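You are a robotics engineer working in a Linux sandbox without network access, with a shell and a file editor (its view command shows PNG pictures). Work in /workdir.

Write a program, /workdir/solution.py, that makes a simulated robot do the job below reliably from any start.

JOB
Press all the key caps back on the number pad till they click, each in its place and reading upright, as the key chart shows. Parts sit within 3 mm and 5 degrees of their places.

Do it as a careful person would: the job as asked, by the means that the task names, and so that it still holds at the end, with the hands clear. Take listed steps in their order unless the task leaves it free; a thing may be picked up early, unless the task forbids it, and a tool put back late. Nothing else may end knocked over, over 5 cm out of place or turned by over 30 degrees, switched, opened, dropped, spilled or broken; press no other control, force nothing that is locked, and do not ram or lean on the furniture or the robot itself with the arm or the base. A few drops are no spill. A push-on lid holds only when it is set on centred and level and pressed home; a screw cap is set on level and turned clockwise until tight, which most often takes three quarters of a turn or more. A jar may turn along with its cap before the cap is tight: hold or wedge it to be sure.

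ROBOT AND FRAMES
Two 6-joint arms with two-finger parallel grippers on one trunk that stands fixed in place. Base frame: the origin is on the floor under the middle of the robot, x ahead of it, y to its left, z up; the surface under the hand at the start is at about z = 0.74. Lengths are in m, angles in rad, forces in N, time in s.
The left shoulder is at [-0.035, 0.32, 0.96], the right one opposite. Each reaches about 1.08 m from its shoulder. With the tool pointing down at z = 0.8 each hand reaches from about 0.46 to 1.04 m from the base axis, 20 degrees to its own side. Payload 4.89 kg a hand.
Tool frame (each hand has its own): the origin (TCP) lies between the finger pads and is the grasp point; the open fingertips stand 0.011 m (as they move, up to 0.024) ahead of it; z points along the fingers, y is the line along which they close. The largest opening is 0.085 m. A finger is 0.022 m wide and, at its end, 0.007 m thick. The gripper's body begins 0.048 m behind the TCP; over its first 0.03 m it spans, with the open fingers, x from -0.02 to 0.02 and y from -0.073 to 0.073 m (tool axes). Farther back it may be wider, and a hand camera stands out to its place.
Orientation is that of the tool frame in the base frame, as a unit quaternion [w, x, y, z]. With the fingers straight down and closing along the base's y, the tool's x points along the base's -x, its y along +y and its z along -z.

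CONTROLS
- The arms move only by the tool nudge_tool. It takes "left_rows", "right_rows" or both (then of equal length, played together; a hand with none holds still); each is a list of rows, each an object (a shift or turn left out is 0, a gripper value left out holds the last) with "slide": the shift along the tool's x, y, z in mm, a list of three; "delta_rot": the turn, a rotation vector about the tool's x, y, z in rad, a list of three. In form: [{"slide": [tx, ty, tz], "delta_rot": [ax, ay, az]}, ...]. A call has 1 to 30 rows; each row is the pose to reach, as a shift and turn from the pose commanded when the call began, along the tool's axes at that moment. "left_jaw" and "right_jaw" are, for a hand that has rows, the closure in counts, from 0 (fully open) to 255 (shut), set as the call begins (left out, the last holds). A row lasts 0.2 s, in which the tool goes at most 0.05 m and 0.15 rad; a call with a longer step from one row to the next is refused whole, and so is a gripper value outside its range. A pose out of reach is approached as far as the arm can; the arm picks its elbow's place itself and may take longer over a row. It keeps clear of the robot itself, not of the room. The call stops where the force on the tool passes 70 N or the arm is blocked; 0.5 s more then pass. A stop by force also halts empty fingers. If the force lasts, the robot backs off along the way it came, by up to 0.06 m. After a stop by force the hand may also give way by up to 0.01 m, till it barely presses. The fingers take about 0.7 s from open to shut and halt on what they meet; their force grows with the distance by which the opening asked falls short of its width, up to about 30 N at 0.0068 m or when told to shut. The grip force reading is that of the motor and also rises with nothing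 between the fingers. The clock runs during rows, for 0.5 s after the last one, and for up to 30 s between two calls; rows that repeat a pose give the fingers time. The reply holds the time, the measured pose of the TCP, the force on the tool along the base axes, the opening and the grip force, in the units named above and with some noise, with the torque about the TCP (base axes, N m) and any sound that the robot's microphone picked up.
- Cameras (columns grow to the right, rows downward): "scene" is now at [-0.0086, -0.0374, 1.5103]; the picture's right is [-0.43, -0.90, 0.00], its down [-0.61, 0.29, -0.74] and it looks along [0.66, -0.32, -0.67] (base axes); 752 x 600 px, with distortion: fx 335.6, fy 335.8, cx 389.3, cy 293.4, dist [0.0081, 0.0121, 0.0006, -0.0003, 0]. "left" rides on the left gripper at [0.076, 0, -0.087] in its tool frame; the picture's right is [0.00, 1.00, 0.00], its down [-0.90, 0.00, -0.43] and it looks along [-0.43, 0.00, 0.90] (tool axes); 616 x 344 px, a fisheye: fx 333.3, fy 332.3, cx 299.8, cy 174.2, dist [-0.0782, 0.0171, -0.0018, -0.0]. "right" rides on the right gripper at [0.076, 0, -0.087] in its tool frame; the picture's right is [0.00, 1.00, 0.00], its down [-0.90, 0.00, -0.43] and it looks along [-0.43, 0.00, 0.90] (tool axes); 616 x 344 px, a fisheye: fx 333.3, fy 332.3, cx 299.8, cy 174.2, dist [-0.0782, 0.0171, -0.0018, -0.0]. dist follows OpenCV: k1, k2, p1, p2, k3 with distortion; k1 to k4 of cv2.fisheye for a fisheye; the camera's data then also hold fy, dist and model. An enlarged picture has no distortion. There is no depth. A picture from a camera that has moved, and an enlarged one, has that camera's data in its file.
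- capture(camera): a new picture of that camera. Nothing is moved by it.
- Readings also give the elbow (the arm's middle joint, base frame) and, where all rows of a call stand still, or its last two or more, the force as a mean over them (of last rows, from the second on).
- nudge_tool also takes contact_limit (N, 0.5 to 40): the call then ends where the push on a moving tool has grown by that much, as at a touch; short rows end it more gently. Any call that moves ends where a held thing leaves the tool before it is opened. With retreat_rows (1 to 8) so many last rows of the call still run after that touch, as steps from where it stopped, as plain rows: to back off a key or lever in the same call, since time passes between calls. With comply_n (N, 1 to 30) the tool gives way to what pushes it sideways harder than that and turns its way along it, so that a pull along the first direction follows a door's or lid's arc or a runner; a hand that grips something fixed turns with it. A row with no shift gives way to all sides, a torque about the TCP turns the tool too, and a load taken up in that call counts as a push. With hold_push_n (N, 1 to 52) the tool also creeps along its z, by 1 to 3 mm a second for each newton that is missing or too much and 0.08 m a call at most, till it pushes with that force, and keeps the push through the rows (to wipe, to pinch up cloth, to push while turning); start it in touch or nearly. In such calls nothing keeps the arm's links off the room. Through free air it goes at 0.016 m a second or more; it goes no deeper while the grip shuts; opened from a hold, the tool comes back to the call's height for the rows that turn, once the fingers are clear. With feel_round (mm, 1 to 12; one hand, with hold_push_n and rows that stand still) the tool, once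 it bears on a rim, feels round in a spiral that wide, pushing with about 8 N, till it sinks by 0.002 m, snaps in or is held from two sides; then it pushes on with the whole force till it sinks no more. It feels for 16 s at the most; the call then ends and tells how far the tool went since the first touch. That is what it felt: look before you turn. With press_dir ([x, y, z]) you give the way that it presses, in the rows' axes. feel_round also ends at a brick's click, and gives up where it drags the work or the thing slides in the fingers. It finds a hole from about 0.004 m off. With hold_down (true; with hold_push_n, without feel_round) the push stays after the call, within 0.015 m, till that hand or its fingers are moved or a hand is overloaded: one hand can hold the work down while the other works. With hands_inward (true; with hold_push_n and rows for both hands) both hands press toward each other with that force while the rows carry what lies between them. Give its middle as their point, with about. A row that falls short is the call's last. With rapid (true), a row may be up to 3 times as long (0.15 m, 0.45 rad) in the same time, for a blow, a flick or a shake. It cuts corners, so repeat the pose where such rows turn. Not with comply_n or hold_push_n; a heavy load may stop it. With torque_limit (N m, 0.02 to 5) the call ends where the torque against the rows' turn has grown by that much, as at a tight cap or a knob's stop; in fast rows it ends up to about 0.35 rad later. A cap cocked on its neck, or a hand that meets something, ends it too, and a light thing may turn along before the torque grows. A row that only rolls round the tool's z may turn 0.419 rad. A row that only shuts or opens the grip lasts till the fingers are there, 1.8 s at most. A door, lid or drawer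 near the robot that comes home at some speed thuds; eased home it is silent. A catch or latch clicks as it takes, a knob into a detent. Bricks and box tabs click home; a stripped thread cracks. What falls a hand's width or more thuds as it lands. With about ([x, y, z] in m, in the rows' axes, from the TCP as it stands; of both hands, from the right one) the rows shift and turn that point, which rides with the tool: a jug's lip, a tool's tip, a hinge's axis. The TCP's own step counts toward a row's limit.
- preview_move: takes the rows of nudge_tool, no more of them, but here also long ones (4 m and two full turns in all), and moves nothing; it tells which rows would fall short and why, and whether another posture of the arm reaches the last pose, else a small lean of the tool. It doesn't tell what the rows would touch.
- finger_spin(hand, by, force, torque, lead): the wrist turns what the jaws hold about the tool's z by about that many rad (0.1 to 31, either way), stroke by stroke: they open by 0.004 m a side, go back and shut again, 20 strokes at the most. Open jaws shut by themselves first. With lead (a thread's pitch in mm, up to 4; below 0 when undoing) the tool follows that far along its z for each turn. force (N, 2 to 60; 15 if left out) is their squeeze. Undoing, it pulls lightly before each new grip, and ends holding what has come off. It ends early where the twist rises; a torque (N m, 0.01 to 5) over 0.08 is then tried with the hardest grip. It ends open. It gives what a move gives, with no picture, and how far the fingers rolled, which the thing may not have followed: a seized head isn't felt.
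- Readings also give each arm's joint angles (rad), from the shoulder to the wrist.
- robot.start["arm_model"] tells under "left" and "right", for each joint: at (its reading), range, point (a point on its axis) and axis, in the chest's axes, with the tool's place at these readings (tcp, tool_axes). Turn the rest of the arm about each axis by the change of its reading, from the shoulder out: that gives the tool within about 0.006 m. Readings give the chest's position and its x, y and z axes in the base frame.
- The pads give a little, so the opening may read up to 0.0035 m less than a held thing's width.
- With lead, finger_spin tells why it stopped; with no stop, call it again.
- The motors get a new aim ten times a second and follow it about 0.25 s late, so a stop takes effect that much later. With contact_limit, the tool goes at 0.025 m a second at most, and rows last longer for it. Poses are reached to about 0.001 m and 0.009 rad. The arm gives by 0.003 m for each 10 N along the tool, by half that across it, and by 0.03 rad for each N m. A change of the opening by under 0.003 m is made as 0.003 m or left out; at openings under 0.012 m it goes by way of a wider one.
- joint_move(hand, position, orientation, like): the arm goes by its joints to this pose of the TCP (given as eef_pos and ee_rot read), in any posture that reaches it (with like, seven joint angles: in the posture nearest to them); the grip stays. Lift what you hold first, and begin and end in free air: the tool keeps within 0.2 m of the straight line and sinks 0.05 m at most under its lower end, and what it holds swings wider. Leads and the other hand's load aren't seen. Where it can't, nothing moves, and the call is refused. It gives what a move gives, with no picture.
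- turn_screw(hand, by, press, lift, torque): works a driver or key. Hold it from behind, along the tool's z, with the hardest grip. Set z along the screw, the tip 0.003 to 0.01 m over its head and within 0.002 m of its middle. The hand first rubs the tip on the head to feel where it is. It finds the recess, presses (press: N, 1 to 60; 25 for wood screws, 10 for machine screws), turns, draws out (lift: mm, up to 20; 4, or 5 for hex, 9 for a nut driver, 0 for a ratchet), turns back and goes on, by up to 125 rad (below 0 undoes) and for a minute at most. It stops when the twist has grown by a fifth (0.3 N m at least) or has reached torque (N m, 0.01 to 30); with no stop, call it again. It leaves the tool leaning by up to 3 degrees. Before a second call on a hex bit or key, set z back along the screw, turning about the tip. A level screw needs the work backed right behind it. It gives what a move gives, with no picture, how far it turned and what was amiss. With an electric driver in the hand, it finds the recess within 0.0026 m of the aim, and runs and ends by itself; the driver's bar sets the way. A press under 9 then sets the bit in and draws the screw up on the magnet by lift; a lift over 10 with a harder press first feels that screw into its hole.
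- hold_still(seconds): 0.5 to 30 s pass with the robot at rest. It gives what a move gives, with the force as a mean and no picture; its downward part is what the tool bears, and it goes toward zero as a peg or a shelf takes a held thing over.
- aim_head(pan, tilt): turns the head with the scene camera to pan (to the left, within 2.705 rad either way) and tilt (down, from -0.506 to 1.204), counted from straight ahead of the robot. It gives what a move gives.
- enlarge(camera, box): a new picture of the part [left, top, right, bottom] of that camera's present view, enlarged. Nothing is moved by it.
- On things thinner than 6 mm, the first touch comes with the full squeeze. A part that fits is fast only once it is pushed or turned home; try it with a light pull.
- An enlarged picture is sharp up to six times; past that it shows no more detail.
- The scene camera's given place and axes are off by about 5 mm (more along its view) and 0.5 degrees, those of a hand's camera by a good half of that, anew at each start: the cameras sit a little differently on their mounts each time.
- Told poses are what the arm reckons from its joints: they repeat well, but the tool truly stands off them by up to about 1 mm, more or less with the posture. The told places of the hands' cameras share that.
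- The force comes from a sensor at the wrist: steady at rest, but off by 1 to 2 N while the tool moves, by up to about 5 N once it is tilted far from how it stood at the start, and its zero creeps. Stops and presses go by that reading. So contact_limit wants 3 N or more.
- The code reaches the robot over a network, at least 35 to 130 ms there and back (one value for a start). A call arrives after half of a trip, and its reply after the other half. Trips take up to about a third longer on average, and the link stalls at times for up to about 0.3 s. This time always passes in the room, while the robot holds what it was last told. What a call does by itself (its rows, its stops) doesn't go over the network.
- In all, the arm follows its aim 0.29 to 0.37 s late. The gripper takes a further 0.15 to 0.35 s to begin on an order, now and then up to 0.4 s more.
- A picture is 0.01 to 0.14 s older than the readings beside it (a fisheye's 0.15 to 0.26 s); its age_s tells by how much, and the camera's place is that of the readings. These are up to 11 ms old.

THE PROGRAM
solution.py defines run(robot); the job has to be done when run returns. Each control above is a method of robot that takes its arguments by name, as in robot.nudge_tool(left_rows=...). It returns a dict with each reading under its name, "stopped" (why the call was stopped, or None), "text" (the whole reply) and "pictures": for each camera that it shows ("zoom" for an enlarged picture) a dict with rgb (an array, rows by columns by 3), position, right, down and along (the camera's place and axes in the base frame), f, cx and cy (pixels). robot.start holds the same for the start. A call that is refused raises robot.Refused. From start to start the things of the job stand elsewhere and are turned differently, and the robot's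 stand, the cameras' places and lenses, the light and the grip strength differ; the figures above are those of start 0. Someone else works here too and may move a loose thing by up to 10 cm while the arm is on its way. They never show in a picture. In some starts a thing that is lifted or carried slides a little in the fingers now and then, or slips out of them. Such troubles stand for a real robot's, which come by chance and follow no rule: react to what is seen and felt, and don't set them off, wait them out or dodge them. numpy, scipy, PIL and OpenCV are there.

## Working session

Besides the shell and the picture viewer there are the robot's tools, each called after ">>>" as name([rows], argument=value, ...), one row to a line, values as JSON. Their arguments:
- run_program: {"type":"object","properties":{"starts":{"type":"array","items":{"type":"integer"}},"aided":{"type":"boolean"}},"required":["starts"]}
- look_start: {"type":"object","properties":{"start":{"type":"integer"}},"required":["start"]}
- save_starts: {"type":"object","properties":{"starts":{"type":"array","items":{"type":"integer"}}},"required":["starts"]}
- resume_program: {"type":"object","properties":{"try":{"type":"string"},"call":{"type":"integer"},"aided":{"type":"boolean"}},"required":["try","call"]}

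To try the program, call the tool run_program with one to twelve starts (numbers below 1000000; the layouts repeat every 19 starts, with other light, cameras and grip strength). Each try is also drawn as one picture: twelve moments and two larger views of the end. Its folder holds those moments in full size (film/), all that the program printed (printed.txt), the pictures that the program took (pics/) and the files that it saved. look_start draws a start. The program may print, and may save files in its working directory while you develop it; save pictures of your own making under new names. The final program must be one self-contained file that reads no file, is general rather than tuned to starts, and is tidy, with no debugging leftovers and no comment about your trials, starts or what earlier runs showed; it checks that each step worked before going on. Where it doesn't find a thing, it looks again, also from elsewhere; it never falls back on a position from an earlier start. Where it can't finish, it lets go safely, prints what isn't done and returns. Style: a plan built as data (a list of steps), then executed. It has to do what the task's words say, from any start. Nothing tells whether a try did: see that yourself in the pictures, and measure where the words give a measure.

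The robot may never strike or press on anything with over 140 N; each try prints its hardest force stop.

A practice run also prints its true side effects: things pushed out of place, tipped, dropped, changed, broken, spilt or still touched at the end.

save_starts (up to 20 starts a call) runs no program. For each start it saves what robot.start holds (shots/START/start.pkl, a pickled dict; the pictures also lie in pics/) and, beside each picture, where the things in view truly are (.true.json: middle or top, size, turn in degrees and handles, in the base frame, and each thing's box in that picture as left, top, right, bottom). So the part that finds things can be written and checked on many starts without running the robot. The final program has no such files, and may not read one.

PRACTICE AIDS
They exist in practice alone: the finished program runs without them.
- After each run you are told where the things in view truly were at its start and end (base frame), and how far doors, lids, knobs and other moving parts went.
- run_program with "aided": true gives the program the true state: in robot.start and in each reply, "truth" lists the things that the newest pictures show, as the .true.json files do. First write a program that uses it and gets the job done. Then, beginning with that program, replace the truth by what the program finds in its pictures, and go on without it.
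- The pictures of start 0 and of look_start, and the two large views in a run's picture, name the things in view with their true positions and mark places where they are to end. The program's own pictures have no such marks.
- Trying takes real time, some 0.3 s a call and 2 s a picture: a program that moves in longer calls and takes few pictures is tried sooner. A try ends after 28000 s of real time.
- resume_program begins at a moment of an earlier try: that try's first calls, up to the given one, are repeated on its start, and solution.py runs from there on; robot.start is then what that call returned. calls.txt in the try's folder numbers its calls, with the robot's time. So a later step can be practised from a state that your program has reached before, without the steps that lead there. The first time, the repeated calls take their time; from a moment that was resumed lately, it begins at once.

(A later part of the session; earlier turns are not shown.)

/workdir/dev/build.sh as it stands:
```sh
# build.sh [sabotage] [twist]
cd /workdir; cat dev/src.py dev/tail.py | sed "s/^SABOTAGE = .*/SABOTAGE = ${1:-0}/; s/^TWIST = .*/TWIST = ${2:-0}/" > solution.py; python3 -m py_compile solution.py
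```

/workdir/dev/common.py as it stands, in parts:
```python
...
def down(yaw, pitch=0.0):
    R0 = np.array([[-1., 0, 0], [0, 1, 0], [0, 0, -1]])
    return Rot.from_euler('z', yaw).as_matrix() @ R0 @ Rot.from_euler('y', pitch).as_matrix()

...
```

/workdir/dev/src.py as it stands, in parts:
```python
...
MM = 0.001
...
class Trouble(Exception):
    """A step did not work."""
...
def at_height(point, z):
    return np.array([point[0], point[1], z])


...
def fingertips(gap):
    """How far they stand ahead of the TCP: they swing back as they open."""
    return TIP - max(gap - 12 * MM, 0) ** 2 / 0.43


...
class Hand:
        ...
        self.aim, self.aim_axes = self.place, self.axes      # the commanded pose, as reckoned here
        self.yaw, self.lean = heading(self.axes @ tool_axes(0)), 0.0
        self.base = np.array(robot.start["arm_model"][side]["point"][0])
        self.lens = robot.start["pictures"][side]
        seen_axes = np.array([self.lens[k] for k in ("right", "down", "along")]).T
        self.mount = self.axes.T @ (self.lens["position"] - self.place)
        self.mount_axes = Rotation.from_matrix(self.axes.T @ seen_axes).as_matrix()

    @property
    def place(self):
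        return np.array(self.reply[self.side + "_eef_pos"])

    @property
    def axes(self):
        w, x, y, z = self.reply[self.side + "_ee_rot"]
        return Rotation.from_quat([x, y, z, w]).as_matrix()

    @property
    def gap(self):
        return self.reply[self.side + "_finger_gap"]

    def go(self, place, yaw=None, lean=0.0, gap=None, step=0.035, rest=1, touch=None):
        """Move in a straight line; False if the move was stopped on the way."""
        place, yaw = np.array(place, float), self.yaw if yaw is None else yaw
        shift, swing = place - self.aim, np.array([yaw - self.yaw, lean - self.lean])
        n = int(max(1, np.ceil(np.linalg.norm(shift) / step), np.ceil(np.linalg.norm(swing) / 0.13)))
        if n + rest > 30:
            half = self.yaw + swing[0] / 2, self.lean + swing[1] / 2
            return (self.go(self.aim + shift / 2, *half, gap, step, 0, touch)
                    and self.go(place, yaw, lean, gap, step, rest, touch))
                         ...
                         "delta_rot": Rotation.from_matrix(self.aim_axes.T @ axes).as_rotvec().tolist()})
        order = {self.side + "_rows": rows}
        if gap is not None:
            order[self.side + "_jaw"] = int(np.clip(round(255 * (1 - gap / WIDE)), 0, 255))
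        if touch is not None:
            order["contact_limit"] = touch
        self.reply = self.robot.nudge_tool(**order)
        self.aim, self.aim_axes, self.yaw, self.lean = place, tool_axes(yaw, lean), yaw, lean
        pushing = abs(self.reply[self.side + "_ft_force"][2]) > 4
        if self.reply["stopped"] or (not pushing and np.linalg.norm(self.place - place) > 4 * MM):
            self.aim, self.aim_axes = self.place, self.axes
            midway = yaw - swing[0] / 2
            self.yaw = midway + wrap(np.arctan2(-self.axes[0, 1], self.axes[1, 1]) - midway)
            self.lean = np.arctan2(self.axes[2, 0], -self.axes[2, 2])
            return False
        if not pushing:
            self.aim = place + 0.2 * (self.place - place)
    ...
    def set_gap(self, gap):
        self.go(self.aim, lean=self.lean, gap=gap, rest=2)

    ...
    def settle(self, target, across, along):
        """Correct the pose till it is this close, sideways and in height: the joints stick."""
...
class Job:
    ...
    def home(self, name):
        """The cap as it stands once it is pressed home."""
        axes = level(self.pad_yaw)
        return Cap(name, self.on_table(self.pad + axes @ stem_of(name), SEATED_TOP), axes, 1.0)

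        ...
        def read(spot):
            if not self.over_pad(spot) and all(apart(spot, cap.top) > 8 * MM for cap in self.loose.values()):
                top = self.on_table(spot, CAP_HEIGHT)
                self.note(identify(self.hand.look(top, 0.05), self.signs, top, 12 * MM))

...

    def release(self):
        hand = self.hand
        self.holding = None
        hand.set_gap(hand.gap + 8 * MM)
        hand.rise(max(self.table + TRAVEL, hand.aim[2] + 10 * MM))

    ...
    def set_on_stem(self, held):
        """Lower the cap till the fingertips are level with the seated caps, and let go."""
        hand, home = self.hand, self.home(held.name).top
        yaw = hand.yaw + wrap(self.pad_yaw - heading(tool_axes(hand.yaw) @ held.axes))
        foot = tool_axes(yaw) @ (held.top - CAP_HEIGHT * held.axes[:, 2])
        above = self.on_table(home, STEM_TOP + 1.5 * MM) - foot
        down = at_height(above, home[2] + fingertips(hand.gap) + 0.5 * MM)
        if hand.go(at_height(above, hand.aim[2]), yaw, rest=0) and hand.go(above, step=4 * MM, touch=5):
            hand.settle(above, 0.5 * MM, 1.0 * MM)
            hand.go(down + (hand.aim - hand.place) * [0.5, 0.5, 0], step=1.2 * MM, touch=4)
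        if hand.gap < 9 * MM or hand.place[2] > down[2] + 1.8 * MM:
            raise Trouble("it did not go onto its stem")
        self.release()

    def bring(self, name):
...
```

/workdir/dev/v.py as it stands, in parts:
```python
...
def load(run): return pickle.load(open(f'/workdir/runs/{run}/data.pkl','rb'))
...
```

```bash
cd /workdir; cat dev/tail.py
```

```text
# ================= development hooks =================
import functools, pickle, time as _time
SABOTAGE = 0.0
TWIST = 0.0
_log = open('log.txt', 'w'); _n = [0]; _views = []; _trace = []; _J = []
def L(*a): print(*a, file=_log, flush=True)
def _r(x, k=1): return np.round(np.asarray(x, float), k).tolist()
def _cap(c):
    if c is None: return None
    return (c.name, _r(c.top * 1000, 0), 'tilt', _r(np.degrees(tilt(c.axes)), 0), 'hd', _r(np.degrees(heading(c.axes)), 0), round(float(c.match), 2))
_T0 = _time.time()
class _Stop(BaseException): pass
class _Spy:
    def __init__(s, r): s._r = r
    def __getattr__(s, k):
        v = getattr(s._r, k)
        if k in ('start', 'Refused'): return v
        def call(*a, **kw):
            if _time.time() - _T0 > 1700 or _n[0] > 2000: L('OUT OF TEST TIME'); raise _Stop()
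            try: r = v(*a, **kw)
            except s._r.Refused as e: L('    ! REFUSED', k, e); raise
            _n[0] += 1
            ex = [l.replace('(right hand)', '')[:60] for l in r['text'].split('\n') if l.startswith(('heard', 'stopped'))]
            if ex and ex != ['heard: snap'] and _n[0] > 30: L('    !', _n[0], ex, r.get('right_eef_pos'), r.get('right_ft_force'))
            return r
        return call
def _wrap(cls, name, after):
    f = getattr(cls, name)
    @functools.wraps(f)
    def g(self, *a, **k):
        try: r = f(self, *a, **k)
        except Trouble as e:
            if not getattr(e, 'told', 0): L('  TROUBLE', name, e, 'call', _n[0], 'view', len(_views) - 1); e.told = 1
            raise
        if after: after(self, r, *a, **k)
        return r
    setattr(cls, name, g)
def _look(h, v, point, half):
    _views.append(dict(call=_n[0], f=v.f, centre=v.centre, place=v.place, axes=v.axes, point=point, half=half, tool=(h.place, h.axes), jpg=cv2.imencode('.jpg', v.rgb, [cv2.IMWRITE_JPEG_QUALITY, 93])[1]))
_wrap(Hand, 'look', _look)
_wrap(Hand, 'go', lambda h, r, place, *a, **k: _trace.append((_n[0], np.array(place), h.place, h.axes, h.yaw, h.reply[h.side + '_ft_force'], h.gap, r, k, 'snap' in h.reply['text'])))
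_wrap(Job, 'measure_pad', lambda j, r: L('pad', _r(j.pad * 1000), _r(np.degrees(j.pad_yaw), 2), 'table', _r(j.table * 1000), 'mount', _r(j.hand.mount * 1000), 'call', _n[0]))
_wrap(Job, 'survey', lambda j, r: L('survey', len(j.loose), min([round(c.match, 2) for c in j.loose.values()] or [0]), 'call', _n[0]))
_wrap(Job, 'look_over', lambda j, r, t, w=None: r and L('  new things', t[:2], [_r(x[:2] * 1000, 0) for x in r], 'call', _n[0]))
_wrap(Job, 'examine', lambda j, r, s: L('  examine', _r(s[:2] * 1000, 0), _cap(r[0]), 'call', _n[0], 'view', len(_views) - 1))
_wrap(Job, 'close_look', lambda j, r, n: L(_cap(r[0]), 'call', _n[0], 'view', len(_views) - 1))
_wrap(Job, 'firm_grip', lambda j, r, *a: L('  firm', _r(r.place * 1000, 0), 'yaw', _r(np.degrees(r.yaw), 0), 'w', _r(r.width * 1000), 'depth', _r(r.depth * 1000)))
_wrap(Job, 'take', lambda j, r, *a: L('  take', _r(r.top * 1000), 'gap', j.hand.gap, 'yaw', _r(np.degrees(j.hand.yaw), 0), 'lean', _r(np.degrees(tipping(r.axes[:, 2])), 0)))
_wrap(Job, 'in_fingers', lambda j, r, held, s: L('  held', _r((r.top - held.top) * 1000), _r(np.degrees(Rotation.from_matrix(r.axes @ held.axes.T).as_rotvec()[2])), round(r.match, 3), 'yaw', _r(np.degrees(j.hand.yaw), 0), 'view', len(_views) - 1))
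_wrap(Job, 'turn_on_stem', lambda j, r, n: L('  rest', r if r is None else _r(np.degrees(r)), 'view', len(_views) - 1))
_wrap(Job, 'square_up', lambda j, r, n: L('  squared', [t[6] for t in _trace[-4:]]))
_wrap(Job, 'press_home', lambda j, r, n: L('  pressed', [(_r((t[2][2] - TIP - j.home(n).top[2]) * 1000), t[5][2], t[9]) for t in _trace[-6:] if t[5][2] > 8 and apart(t[1], j.home(n).top) < 0.003]))
for _m in ('seat', 'bring', 'carry', 'set_on_stem', 'find_pad', 'read_chart', 'feel_table', 'put_right', 'search', 'bare_spot'): _wrap(Job, _m, None)
def _check(j, r):
    L('  pad', _r((j.pad - j.first[0])[:2] * 1000, 2), _r(np.degrees(j.pad_yaw - j.first[1]), 2), 'hidden', r[1], 'undone', sorted(j.seated - j.done), 'clock', int(j.hand.reply['clock']), 'view', len(_views) - 1)
    if len(j.seated) == 17:
        v = _views[-1]; view = View(cv2.imdecode(v['jpg'], 1), v['f'], v['centre'], v['place'], v['axes'])
        caps = [identify(view, j.signs, j.home(n).top, 3 * MM) for n in KEYS]
        L('final yaw', [c and _r(np.degrees(heading(c.axes) - j.pad_yaw)) for c in caps], 'match', min([round(c.match, 2) for c in caps if c] or [0]))
_wrap(Job, 'look_at_pad', _check)
_wrap(Job, 'measure_pad', lambda j, r: setattr(j, 'first', (j.pad, j.pad_yaw)))
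_wrap(Job, 'keys_seen', lambda j, r, v, reach, lift=0.0: reach < 0.003 and L('  keys seen', lift, len(r[0]), len(r[1])))
_wrap(Job, 'can_rest', lambda j, r, c: r or L('  cannot rest', _cap(c)))
_chg = changes
def changes(a, b, w, z):
    r = _chg(a, b, w, z)
    if r and len(w) < 400: L('  pad changes', [_r(x[:2] * 1000, 0) for x in r])
    return r
_init = Job.__init__
def _init2(self, robot):
    _init(self, robot); _J.append(self); self.rng = np.random.default_rng(int(np.sum(robot.start['pictures']['scene']['rgb']))); self.dropped = set()
Job.__init__ = _init2
_carry = Job.carry
def _carry2(self, place, yaw, lean=0.0):
    h = self.hand; name = len(self.seated), bool(self.over_pad(place))
    if name not in self.dropped and self.rng.random() < SABOTAGE * (1 if name[1] else 0.3):
        self.dropped.add(name); h.rise(place[2]); start, y0 = h.aim.copy(), h.yaw
        t = self.rng.choice([0, 1, self.rng.random(), self.rng.random(), self.rng.random()])
        h.go(start + (place - start) * t, y0 + (yaw - y0) * t, lean=self.rng.uniform(0, 0.3), rest=0); at = h.place
        h.go(h.aim + (place - start) / np.linalg.norm(place - start) * 0.07 * (0 < t < 1), lean=h.lean, gap=h.gap + 10 * MM, step=0.015); h.set_gap(0); L('  SABOTAGE drop', round(t, 2), _r(at[:2] * 1000, 0))
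        raise Trouble("it slipped out of the fingers")
    return _carry(self, place, yaw, lean)
Job.carry = _carry2
_set = Job.set_on_stem
def _set2(self, held):
    if self.rng.random() < TWIST:
        a = self.rng.choice([-1, 1]) * self.rng.uniform(4, 10); L('  SABOTAGE twist', round(a, 1)); held = held._replace(axes=held.axes @ level(np.radians(a)))
    return _set(self, held)
Job.set_on_stem = _set2
_cp = Job.chart_pictures
def _cp2(self):
    hand_only = False
    for k, rgb in enumerate(_cp(self)):
        if not hand_only or rgb.shape[0] == rgb.shape[1] == 616: L('chart try', k, rgb.shape); yield rgb
Job.chart_pictures = _cp2
_bring = Job.bring
def _bring2(self, name):
    if SABOTAGE and name == 'five' and 'moved' not in self.dropped and self.rng.random() < 0.0:
        self.dropped.add('moved'); d = self.rng.uniform(-0.04, 0.0, 3) * [1, 1, 0]; a = self.rng.uniform(-0.3, 0.3)
        self.pad = self.pad + d; self.pad_yaw += a; L('  SABOTAGE pad belief', _r(d * 1000), round(a, 2))
    return _bring(self, name)
Job.bring = _bring2
_run = run
def run(robot):
    t = _time.time()
    try: _run(_Spy(robot))
    except _Stop: print('test cut')
    finally:
        j = _J[0]; L('real time', int(_time.time() - t))
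        pickle.dump(dict(views=_views, trace=_trace, signs={k: tuple(v) for k, v in (j.signs or {}).items()}, pad=j.pad, pad_yaw=j.pad_yaw, table=j.table, mount=(j.hand.mount, j.hand.mount_axes)), open('data.pkl', 'wb'))
```

```bash
cd /workdir; python3 - <<'E'
import glob,pickle,numpy as np
for f in sorted(glob.glob('runs/01[678]_*/data.pkl')):
    d=pickle.load(open(f,'rb')); T=d['trace']; out=[]
    for i,t in enumerate(T):
        if abs(t[8].get('step',0)-0.0012)<1e-9 and t[8].get('touch')==4:
            df=np.array(t[5])-np.array(T[i-1][5])
            z=(t[2][2]-d['table']-0.033-0.0237)*1000
            out.append((z,df,t[7],np.degrees(t[4]),np.array(T[i+1][5])-np.array(T[i-1][5])))
    z=np.array([o[0] for o in out])
    print(f[5:17],'tab %.1f'%(d['table']*1000-740),'z %.1f..%.1f'%(z.min(),z.max()),'fz sd %.1f'%np.std([o[1][2] for o in out]),[f"z{o[0]:.1f} f{o[1][2]:.1f}>{o[4][2]:.1f} xy{np.hypot(*o[1][:2]):.1f} y{o[3]:.0f} {'' if o[2] else 'STOP'}" for o in out if abs(o[1][2])>1.2 or not o[2]])
E
```

```text
016_start110 tab 0.8 z 0.0..1.1 fz sd 0.5 ['z0.3 f1.4>0.4 xy0.5 y-90 ']
016_start111 tab 0.1 z 0.2..1.3 fz sd 0.3 []
016_start112 tab 0.2 z 0.1..1.1 fz sd 0.7 ['z0.9 f1.7>0.7 xy0.9 y-0 ', 'z0.5 f1.2>1.2 xy0.8 y90 STOP', 'z0.5 f-1.4>-1.4 xy0.4 y-90 ']
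016_start113 tab 0.3 z -0.1..1.1 fz sd 0.4 ['z0.5 f0.2>0.3 xy0.7 y-91 STOP']
016_start114 tab 0.5 z 0.2..1.1 fz sd 0.4 []
016_start115 tab 0.2 z 0.1..1.0 fz sd 0.4 ['z0.5 f0.3>0.1 xy0.7 y90 STOP', 'z0.6 f1.4>0.6 xy0.7 y89 ']
016_start116 tab -0.1 z 0.3..0.9 fz sd 0.3 []
016_start117 tab 0.9 z 0.4..1.1 fz sd 0.4 []
017_start118 tab 0.5 z 0.4..1.3 fz sd 0.5 ['z0.7 f-0.5>-0.6 xy0.5 y90 STOP']
017_start119 tab 0.1 z 0.4..1.2 fz sd 0.6 ['z0.6 f1.7>0.1 xy1.3 y91 ', 'z0.6 f2.1>0.4 xy0.7 y-0 ']
017_start120 tab 0.5 z 0.3..1.2 fz sd 0.4 []
017_start121 tab 0.3 z -0.2..2.5 fz sd 0.5 ['z0.5 f1.7>0.5 xy0.3 y91 ', 'z0.3 f0.1>0.1 xy0.3 y91 STOP', 'z0.5 f1.3>0.0 xy0.1 y-91 ', 'z2.5 f0.2>-0.5 xy0.2 y-2 STOP']
017_start122 tab 0.4 z 0.4..1.0 fz sd 0.3 []
017_start123 tab 0.0 z 0.4..1.0 fz sd 0.7 ['z0.5 f2.2>0.4 xy0.7 y89 ']
018_start124 tab -0.6 z -0.8..1.3 fz sd 0.5 []
018_start125 tab 0.2 z -0.4..0.8 fz sd 0.3 []
018_start126 tab 0.3 z -0.7..1.1 fz sd 0.5 ['z0.6 f1.4>0.4 xy0.2 y-0 ', 'z0.5 f1.5>0.5 xy0.2 y0 ']
018_start127 tab 0.1 z -0.4..1.3 fz sd 0.4 ['z-0.4 f0.3>-0.2 xy0.1 y-90 STOP', 'z0.5 f0.7>0.2 xy0.7 y90 STOP']
018_start128 tab 0.2 z -1.2..1.0 fz sd 0.5 ['z0.5 f1.2>0.3 xy0.6 y-91 ']
018_start129 tab 0.6 z -0.6..1.2 fz sd 0.3 []
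```

```bash
cd /workdir; python3 - <<'E'
p='dev/src.py'
s=open(p).read()
def rep(a,b):
    global s
    assert s.count(a)==1,a
    s=s.replace(a,b)
rep('''        down = at_height(above, home[2] + fingertips(hand.gap) + 0.5 * MM)
        if hand.go(at_height(above, hand.aim[2]), yaw, rest=0) and hand.go(above, step=4 * MM, touch=5):
            hand.settle(above, 0.5 * MM, 1.0 * MM)
            hand.go(down + (hand.aim - hand.place) * [0.5, 0.5, 0], step=1.2 * MM, touch=4)
        if hand.gap < 9 * MM or hand.place[2] > down[2] + 1.8 * MM:
            raise Trouble("it did not go onto its stem")
        self.release()
''','''        down = at_height(above, home[2] + fingertips(hand.gap) + 0.8 * MM)
        if not (hand.go(at_height(above, hand.aim[2]), yaw, rest=0) and hand.go(above, step=4 * MM, touch=5)):
            raise Trouble("it met something over its stem")
        hand.settle(above, 0.5 * MM, 1.0 * MM)
        free = hand.push
        hand.go(down + (hand.aim - hand.place) * [0.5, 0.5, 0], step=1.2 * MM, touch=4)
        if hand.gap < 9 * MM or hand.place[2] > down[2] + 1.5 * MM:
            raise Trouble("it did not go onto its stem")
        if hand.push > free + 1:      # a fingertip that opens on a neighbouring cap drags the pad along
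            hand.go(at_height(hand.aim, hand.place[2] + 0.6 * MM), rest=0)
        self.release()
''')
rep('''    def go(self, place, yaw=None''','''    @property
    def push(self):
        return self.reply[self.side + "_ft_force"][2]

    def go(self, place, yaw=None''')
rep('''abs(self.reply[self.side + "_ft_force"][2]) > 4''','''abs(self.push) > 4''')
rep('''"""Lower the cap till the fingertips are level with the seated caps, and let go."""''','''"""Lower the cap till the fingertips are just over the seated caps, and let go."""''')
open(p,'w').write(s)
E
sh dev/build.sh 0 0; tail -3 solution.py | cut -c1-80
```

```text
    finally:
        j = _J[0]; L('real time', int(_time.time() - t))
        pickle.dump(dict(views=_views, trace=_trace, signs={k: tuple(v) for k, v
```

>>> run_program(starts=[131,134,136,143])

```text
start 131: the program ran to its end; ended at 897 s after 572 calls; force stops 0; side effects: none; picture: runs/021_start131/film.png
truly, at the start (base frame, m): num lock key cap middle [0.513, -0.549, 0.746], turned 80.0 degrees; slash key cap middle [0.818, -0.321, 0.746], turned 133.0 degrees; star key cap middle [0.709, -0.345, 0.746], turned 154.0 degrees; minus key cap middle [0.646, -0.61, 0.746], turned 71.0 degrees; seven key cap middle [0.776, -0.573, 0.746], turned -118.0 degrees; eight key cap middle [0.572, -0.444, 0.746], turned 86.0 degrees; nine key cap middle [0.615, -0.546, 0.746], turned -108.0 degrees; plus key cap middle [0.623, -0.209, 0.746], turned -34.0 degrees; four key cap middle [0.503, -0.477, 0.746], turned -137.0 degrees; five key cap middle [0.778, -0.703, 0.746], turned 71.0 degrees; six key cap middle [0.767, -0.36, 0.746], turned -58.0 degrees; one key cap middle [0.826, -0.467, 0.746], turned 31.0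 degrees; two key cap middle [0.557, -0.205, 0.746], turned 44.0 degrees; three key cap middle [0.551, -0.406, 0.746], turned -106.0 degrees; enter key cap middle [0.654, -0.332, 0.746], turned -73.0 degrees; zero key cap middle [0.722, -0.545, 0.746], turned 28.0 degrees
truly, at the end (base frame, m): num lock key cap middle [0.748, -0.411, 0.767], turned -90.0 degrees; slash key cap middle [0.748, -0.43, 0.767], turned -90.0 degrees; star key cap middle [0.748, -0.449, 0.767], turned -88.0 degrees; minus key cap middle [0.748, -0.468, 0.767], turned -90.0 degrees; seven key cap middle [0.729, -0.412, 0.767], turned -92.0 degrees; eight key cap middle [0.729, -0.431, 0.767], turned -89.0 degrees; nine key cap middle [0.729, -0.45, 0.767], turned -90.0 degrees; plus key cap middle [0.72, -0.469, 0.767], turned -91.0 degrees; four key cap middle [0.71, -0.412, 0.767], turned -90.0 degrees; five key cap middle [0.71, -0.431, 0.767], turned -90.0 degrees; six key cap middle [0.71, -0.45, 0.767], turned -90.0 degrees; one key cap middle [0.691, -0.412, 0.767], turned -90.0 degrees; two key cap middle [0.691, -0.431, 0.767], turned -89.0 degrees; three key cap middle [0.691, -0.45, 0.767], turned -90.0 degrees; enter key cap middle [0.682, -0.469, 0.767], turned -90.0 degrees; zero key cap middle [0.672, -0.421, 0.767], turned -90.0 degrees
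All key caps are pressed home.

start 134: the program ran to its end; ended at 988 s after 628 calls; force stops 0; side effects: none; picture: runs/021_start134/film.png
truly, at the start (base frame, m): num lock key cap middle [0.519, -0.411, 0.746], turned -76.0 degrees; slash key cap middle [0.541, -0.35, 0.746], turned -20.0 degrees; star key cap middle [0.733, -0.413, 0.746], turned 172.0 degrees; minus key cap middle [0.687, -0.329, 0.746], turned 39.0 degrees; seven key cap middle [0.419, -0.682, 0.746], turned 144.0 degrees; eight key cap middle [0.736, -0.551, 0.746], turned 96.0 degrees; nine key cap middle [0.486, -0.33, 0.746], turned 153.0 degrees; plus key cap middle [0.637, -0.275, 0.746], turned 77.0 degrees; four key cap middle [0.392, -0.644, 0.746], turned -82.0 degrees; five key cap middle [0.589, -0.32, 0.746], turned -68.0 degrees; six key cap middle [0.56, -0.647, 0.746], turned -87.0 degrees; one key cap middle [0.693, -0.192, 0.746], turned -166.0 degrees; two key cap middle [0.342, -0.422, 0.746], turned -36.0 degrees; three key cap middle [0.44, -0.235, 0.746], turned 91.0 degrees; enter key cap middle [0.41, -0.519, 0.746], turned -53.0 degrees; zero key cap middle [0.478, -0.565, 0.746], turned -2.0 degrees
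truly, at the end (base frame, m): num lock key cap middle [0.646, -0.411, 0.767], turned -90.0 degrees; slash key cap middle [0.646, -0.43, 0.767], turned -90.0 degrees; star key cap middle [0.646, -0.449, 0.767], turned -89.0 degrees; minus key cap middle [0.646, -0.468, 0.767], turned -92.0 degrees; seven key cap middle [0.627, -0.411, 0.767], turned -91.0 degrees; eight key cap middle [0.627, -0.43, 0.767], turned -90.0 degrees; nine key cap middle [0.627, -0.449, 0.767], turned -90.0 degrees; plus key cap middle [0.618, -0.468, 0.767], turned -90.0 degrees; four key cap middle [0.608, -0.411, 0.767], turned -91.0 degrees; five key cap middle [0.608, -0.43, 0.767], turned -89.0 degrees; six key cap middle [0.608, -0.449, 0.767], turned -90.0 degrees; one key cap middle [0.589, -0.411, 0.767], turned -89.0 degrees; two key cap middle [0.589, -0.43, 0.767], turned -90.0 degrees; three key cap middle [0.589, -0.449, 0.767], turned -89.0 degrees; enter key cap middle [0.58, -0.468, 0.767], turned -90.0 degrees; zero key cap middle [0.57, -0.421, 0.767], turned -91.0 degrees
Setback with the four cap: it slipped out of the fingers.
All key caps are pressed home.

start 136: the program ran to its end; ended at 877 s after 572 calls; force stops 0; side effects: none; picture: runs/021_start136/film.png
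truly, at the start (base frame, m): num lock key cap middle [0.5, -0.227, 0.746], turned 53.0 degrees; slash key cap middle [0.568, -0.686, 0.746], turned -8.0 degrees; star key cap middle [0.64, -0.347, 0.746], turned -16.0 degrees; minus key cap middle [0.652, -0.589, 0.746], turned 125.0 degrees; seven key cap middle [0.499, -0.423, 0.746], turned 172.0 degrees; eight key cap middle [0.737, -0.45, 0.746], turned 89.0 degrees; nine key cap middle [0.6, -0.2, 0.746], turned -51.0 degrees; plus key cap middle [0.372, -0.312, 0.746], turned 52.0 degrees; four key cap middle [0.54, -0.349, 0.746], turned -27.0 degrees; five key cap middle [0.571, -0.584, 0.746], turned -26.0 degrees; six key cap middle [0.609, -0.662, 0.746], turned -39.0 degrees; one key cap middle [0.704, -0.199, 0.746], turned 75.0 degrees; two key cap middle [0.718, -0.265, 0.746], turned 47.0 degrees; three key cap middle [0.667, -0.536, 0.746], turned 13.0 degrees; enter key cap middle [0.539, -0.525, 0.746], turned 144.0 degrees; zero key cap middle [0.492, -0.365, 0.746], turned 33.0 degrees
truly, at the end (base frame, m): num lock key cap middle [0.647, -0.411, 0.767], turned -89.0 degrees; slash key cap middle [0.647, -0.43, 0.767], turned -92.0 degrees; star key cap middle [0.647, -0.449, 0.767], turned -90.0 degrees; minus key cap middle [0.647, -0.468, 0.767], turned -89.0 degrees; seven key cap middle [0.628, -0.411, 0.767], turned -90.0 degrees; eight key cap middle [0.628, -0.43, 0.767], turned -90.0 degrees; nine key cap middle [0.628, -0.449, 0.767], turned -89.0 degrees; plus key cap middle [0.618, -0.468, 0.767], turned -90.0 degrees; four key cap middle [0.609, -0.411, 0.767], turned -92.0 degrees; five key cap middle [0.609, -0.43, 0.767], turned -89.0 degrees; six key cap middle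 [0.609, -0.449, 0.767], turned -90.0 degrees; one key cap middle [0.59, -0.411, 0.767], turned -90.0 degrees; two key cap middle [0.59, -0.43, 0.767], turned -90.0 degrees; three key cap middle [0.59, -0.449, 0.767], turned -90.0 degrees; enter key cap middle [0.58, -0.468, 0.767], turned -88.0 degrees; zero key cap middle [0.571, -0.421, 0.767], turned -89.0 degrees
All key caps are pressed home.

start 143: the program ran to its end; ended at 847 s after 583 calls; force stops 0; side effects: none; picture: runs/021_start143/film.png
truly, at the start (base frame, m): num lock key cap middle [0.797, -0.345, 0.746], turned 142.0 degrees; slash key cap middle [0.866, -0.285, 0.746], turned -180.0 degrees; star key cap middle [0.639, -0.499, 0.746], turned -17.0 degrees; minus key cap middle [0.82, -0.199, 0.746], turned -156.0 degrees; seven key cap middle [0.823, -0.561, 0.746], turned 155.0 degrees; eight key cap middle [0.724, -0.641, 0.746], turned 8.0 degrees; nine key cap middle [0.679, -0.464, 0.746], turned -54.0 degrees; plus key cap middle [0.655, -0.226, 0.746], turned 25.0 degrees; four key cap middle [0.791, -0.64, 0.746], turned -6.0 degrees; five key cap middle [0.624, -0.348, 0.746], turned -172.0 degrees; six key cap middle [0.725, -0.6, 0.746], turned 100.0 degrees; one key cap middle [0.717, -0.393, 0.746], turned 119.0 degrees; two key cap middle [0.576, -0.569, 0.746], turned 10.0 degrees; three key cap middle [0.829, -0.264, 0.746], turned 129.0 degrees; enter key cap middle [0.693, -0.339, 0.746], turned -16.0 degrees; zero key cap middle [0.707, -0.252, 0.746], turned -71.0 degrees
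truly, at the end (base frame, m): num lock key cap middle [0.846, -0.411, 0.767], turned -90.0 degrees; slash key cap middle [0.846, -0.43, 0.767], turned -90.0 degrees; star key cap middle [0.846, -0.449, 0.767], turned -90.0 degrees; minus key cap middle [0.846, -0.468, 0.767], turned -90.0 degrees; seven key cap middle [0.827, -0.411, 0.767], turned -90.0 degrees; eight key cap middle [0.827, -0.43, 0.767], turned -88.0 degrees; nine key cap middle [0.827, -0.449, 0.767], turned -90.0 degrees; plus key cap middle [0.818, -0.468, 0.767], turned -90.0 degrees; four key cap middle [0.808, -0.411, 0.767], turned -89.0 degrees; five key cap middle [0.808, -0.43, 0.767], turned -90.0 degrees; six key cap middle [0.808, -0.449, 0.767], turned -90.0 degrees; one key cap middle [0.789, -0.411, 0.767], turned -89.0 degrees; two key cap middle [0.789, -0.43, 0.767], turned -90.0 degrees; three key cap middle [0.789, -0.449, 0.767], turned -89.0 degrees; enter key cap middle [0.78, -0.468, 0.767], turned -91.0 degrees; zero key cap middle [0.77, -0.421, 0.767], turned -91.0 degrees
All key caps are pressed home.
```

```bash
cd /workdir; python3 dev/drift2.py $(ls runs | grep -E '^021_'); grep -h '^pad' runs/021_*/log.txt; python3 - <<'E'
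import glob,pickle,numpy as np,re
for f in sorted(glob.glob('runs/021_*/data.pkl')):
    d=pickle.load(open(f,'rb')); T=d['trace']; out=[]
    for i,t in enumerate(T):
        if abs(t[8].get('step',0)-0.0012)<1e-9 and t[8].get('touch')==4:
            df=np.array(t[5])-np.array(T[i-1][5])
            zz=lambda t:(t[2][2]-d['table']-0.033-0.0237)*1000
            out.append(f"z{zz(t):.1f}>{zz(T[i+1]):.1f} f{df[2]:.1f}>{T[i+1][5][2]-T[i-1][5][2]:.1f} y{np.degrees(t[4]):.0f}{'' if t[7] else ' STOP'}"*bool(df[2]>0.7 or not t[7]))
    print(f[5:17],[o for o in out if o])
    L=open(f[:-8]+'log.txt').read()
    print('  rest',re.findall(r'rest (\S+)',L))
    print('  pad',[x for x in re.findall(r'  pad \[(\S+),',L)])
for pre in ('016','021'):
    r=np.array([float(x) for f in glob.glob(f'runs/{pre}_*/log.txt') for x in re.findall(r'rest (-?\d\S*)',open(f).read())])
    print(pre,len(r),r.std().round(2),np.abs(r).max())
E
```

```text
021_start131 total [ 2.1 -0.1] -90:1.9,0.2
021_start134 total [-0.1  0.3] 
021_start136 total [0.6 0.1] 
021_start143 total [ 0.2 -1.3] 
pad [707.8, -440.4, 764.0] -0.02 table 740.2 mount [81.6, 0.9, -89.5] call 50
pad [608.8, -439.9, 764.1] -0.02 table 740.3 mount [75.6, -0.3, -87.3] call 44
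pad [608.3, -439.9, 764.1] -0.07 table 740.3 mount [76.6, 2.5, -84.4] call 44
pad [808.4, -439.8, 764.4] 0.03 table 740.6 mount [75.7, -0.9, -83.2] call 56
021_start131 []
  rest ['-0.3', '-0.2', '1.6', '0.1', '-1.6', '0.2', '-0.1', '-1.0', '0.2', '-0.7', '-0.3', '0.2', '0.2', '0.1', '-0.2', '0.5', '-0.3']
  pad ['0.08', '0.14', '0.18', '0.15', '0.12', '0.13', '0.22', '0.16', '0.24', '0.34', '0.33', '0.3', '1.95', '1.97', '2.02', '2.06', '2.12', '2.15', '2.17']
021_start134 []
  rest ['0.0', '-0.3', '0.8', '-2.1', '-0.4', '0.2', '0.1', '-0.2', 'None', '-0.3', '0.4', '0.4', '0.9', '-0.1', '1.1', '-0.2', '-0.0', '0.9']
  pad ['-0.03', '-0.02', '-0.03', '-0.07', '0.06', '0.17', '0.15', '0.08', '0.15', '0.13', '0.16', '0.12', '0.17', '0.15', '0.24', '0.16', '0.22', '0.22', '0.32', '0.32']
021_start136 ['z-0.3>-0.3 f0.9>1.0 y-90', 'z-0.6>-0.2 f0.8>-0.1 y90']
  rest ['1.0', '-2.6', '0.1', '0.5', '0.2', '-0.5', '0.5', '-4.1', '-0.1', '-3.2', '-2.1', '0.4', '-0.2', '0.4', '0.1', '0.1', '1.7', '1.8', '-0.0']
  pad ['0.07', '0.13', '0.14', '0.22', '0.25', '0.2', '0.25', '0.29', '0.4', '0.22', '0.35', '0.5', '0.46', '0.54', '0.62', '0.65', '0.84', '0.75']
021_start143 ['z0.8>0.8 f0.8>0.8 y0']
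  rest ['0.5', '-0.1', '0.8', '0.4', '0.1', '2.4', '0.4', '0.1', '1.2', '-0.1', '0.0', '0.9', '-0.1', '0.9', '-0.8', '-0.2', '0.0']
  pad ['0.01', '0.02', '-0.04', '0.08', '0.06', '0.04', '-0.01', '0.17', '0.15', '0.38', '0.31', '0.22', '0.17', '0.18', '0.19', '0.32', '0.27', '0.19']
016 137 0.76 4.8
021 70 1.02 4.1
```

```bash
cd /workdir; grep -n -B8 -A1 'pad \[1.95' runs/021_start131/log.txt; python3 - <<'E'
import glob,pickle,numpy as np,re
d=pickle.load(open('runs/021_start131/data.pkl','rb')); T=d['trace']
L=open('runs/021_start131/log.txt').read()
c=int(re.findall(r'call (\d+)',L[:L.index('pad [1.95')])[-1])
for t in T:
    if c+4<t[0]<c+26: print(t[0],(t[1]*1000).round(1),((t[2]-t[1])*1000).round(1),'z%.1f'%((t[2][2]-d['table']-0.033-0.0237)*1000),t[5],t[6],t[7],{k:v for k,v in t[8].items() if k in('step','touch')})
print([round((t[2][2]-d['table']-0.033-0.0237)*1000,1) for t in T if abs(t[8].get('step',0)-0.0012)<1e-9 and t[8].get('touch')==4])
E
```

```text
64-  rest -0.7 view 109
65-  pressed [(-0.2, 20.4, True)]
66-  pad [0.3, -0.05] 0.11 hidden [] undone [] clock 598 view 110
67-('six', [767.0, -361.0, 752.0], 'tilt', 0.0, 'hd', 32.0, 0.99) call 398 view 111
68-  take [0.1, 0.0, 20.7] gap 0.0156 yaw -58.0 lean [0.0, 0.0]
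69-  held [-0.3, -0.0, 0.0] -0.7 0.953 yaw -90.0 view 112
70-  rest -0.3 view 113
71-  pressed [(0.2, 20.6, True)]
72:  pad [1.95, 0.1] 0.26 hidden [] undone [] clock 637 view 114
73-('one', [826.0, -467.0, 752.0], 'tilt', 0.0, 'hd', 122.0, 0.99) call 423 view 115
403 [ 766.7 -360.6  772.8] [ 0.1 -0.   0.1] z-24.0 [0.5, -0.2, 0.1] 0.0156 True {}
404 [ 766.7 -360.6  812.2] [ 0.2 -0.2  0.2] z15.5 [0.6, -0.5, -0.4] 0.0156 True {'step': 0.02}
405 [ 708.1 -450.   812.2] [ 0.   0.2 -0.1] z15.2 [0.8, -0.4, -0.2] 0.0156 True {}
407 [ 708.1 -449.8  812.2] [-0.   0.2 -0.1] z15.2 [0.9, -0.3, -0.2] 0.0156 True {}
408 [ 708.1 -449.8  801.1] [ 0.3  0.4 -0.1] z4.1 [0.6, -0.6, 0.1] 0.0156 True {'step': 0.004, 'touch': 5}
409 [ 708.  -450.   797.7] [-0.3 -0.2 -0.4] z0.4 [-0.4, -0.4, 0.4] 0.0156 True {'step': 0.0012, 'touch': 4}
410 [ 707.9 -450.   797.6] [-0.3 -0.2 -0.3] z0.4 [0.7, -0.2, 0.1] 0.024 True {}
411 [ 707.9 -450.1  812.2] [-0.3 -0.1  0.3] z15.6 [0.6, -0.4, -0.6] 0.024 True {'step': 0.02}
412 [ 707.8 -450.1  824.2] [-0.3 -0.1  0.1] z27.4 [0.3, -0.2, -0.5] 0.024 True {'step': 0.02}
413 [ 708.1 -450.   824.2] [-0.6 -0.1  0.2] z27.5 [0.4, -0.2, -0.4] 0.0452 True {}
415 [ 708.1 -450.   805.9] [ 0.  -0.4  0.2] z9.2 [0.6, -0.2, 0.2] 0.0 True {}
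416 [ 708.1 -450.   788.4] [ 0.5 -0.4  8.7] z0.2 [-4.1, 0.6, 20.6] 0.0 True {'step': 0.002}
417 [ 708.1 -450.   800.9] [ 0.4 -0.5 -0.1] z3.9 [0.5, -0.3, -0.4] 0.0 True {}
418 [ 708.2 -450.1  900.2] [-0.1 -0.  -0.1] z103.2 [0.4, -0.5, -0.5] 0.0 True {'step': 0.02}
419 [ 715.5 -441.4  900.2] [-0.1  0.8  0. ] z103.3 [0.2, -0.5, -0.2] 0.0852 True {}
421 [ 826.9 -467.2  900.2] [0.2 0.3 0.4] z103.7 [0.6, 0.2, -0.1] 0.0852 True {}
422 [ 826.9 -467.2  812.2] [0.4 0.1 0.3] z15.6 [0.6, -0.4, 0.0] 0.0852 True {}
[np.float64(0.5), np.float64(0.7), np.float64(0.8), np.float64(1.0), np.float64(1.0), np.float64(0.9), np.float64(0.9), np.float64(-0.2), np.float64(0.7), np.float64(0.8), np.float64(0.4), np.float64(0.6), np.float64(0.6), np.float64(0.8), np.float64(-0.4), np.float64(-0.1), np.float64(0.8)]
```

```bash
cd /workdir; python3 - <<'E'
p='dev/src.py'
s=open(p).read()
def rep(a,b):
    global s
    assert s.count(a)==1,a
    s=s.replace(a,b)
rep('''    def release(self):
        hand = self.hand
        self.holding = None
        hand.set_gap(hand.gap + 8 * MM)
''','''    def release(self, wider=8 * MM):
        hand = self.hand
        self.holding = None
        hand.set_gap(hand.gap + wider)
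''')
rep('''            hand.go(at_height(hand.aim, hand.place[2] + 0.6 * MM), rest=0)
        self.release()
''','''            hand.go(at_height(hand.aim, hand.place[2] + 0.6 * MM), rest=0)
        self.release(5 * MM)
''')
open(p,'w').write(s)
E
cp dev/src.py solution.py; cp dev/src.py dev/src_v8.py
```

```text
(no output)
```

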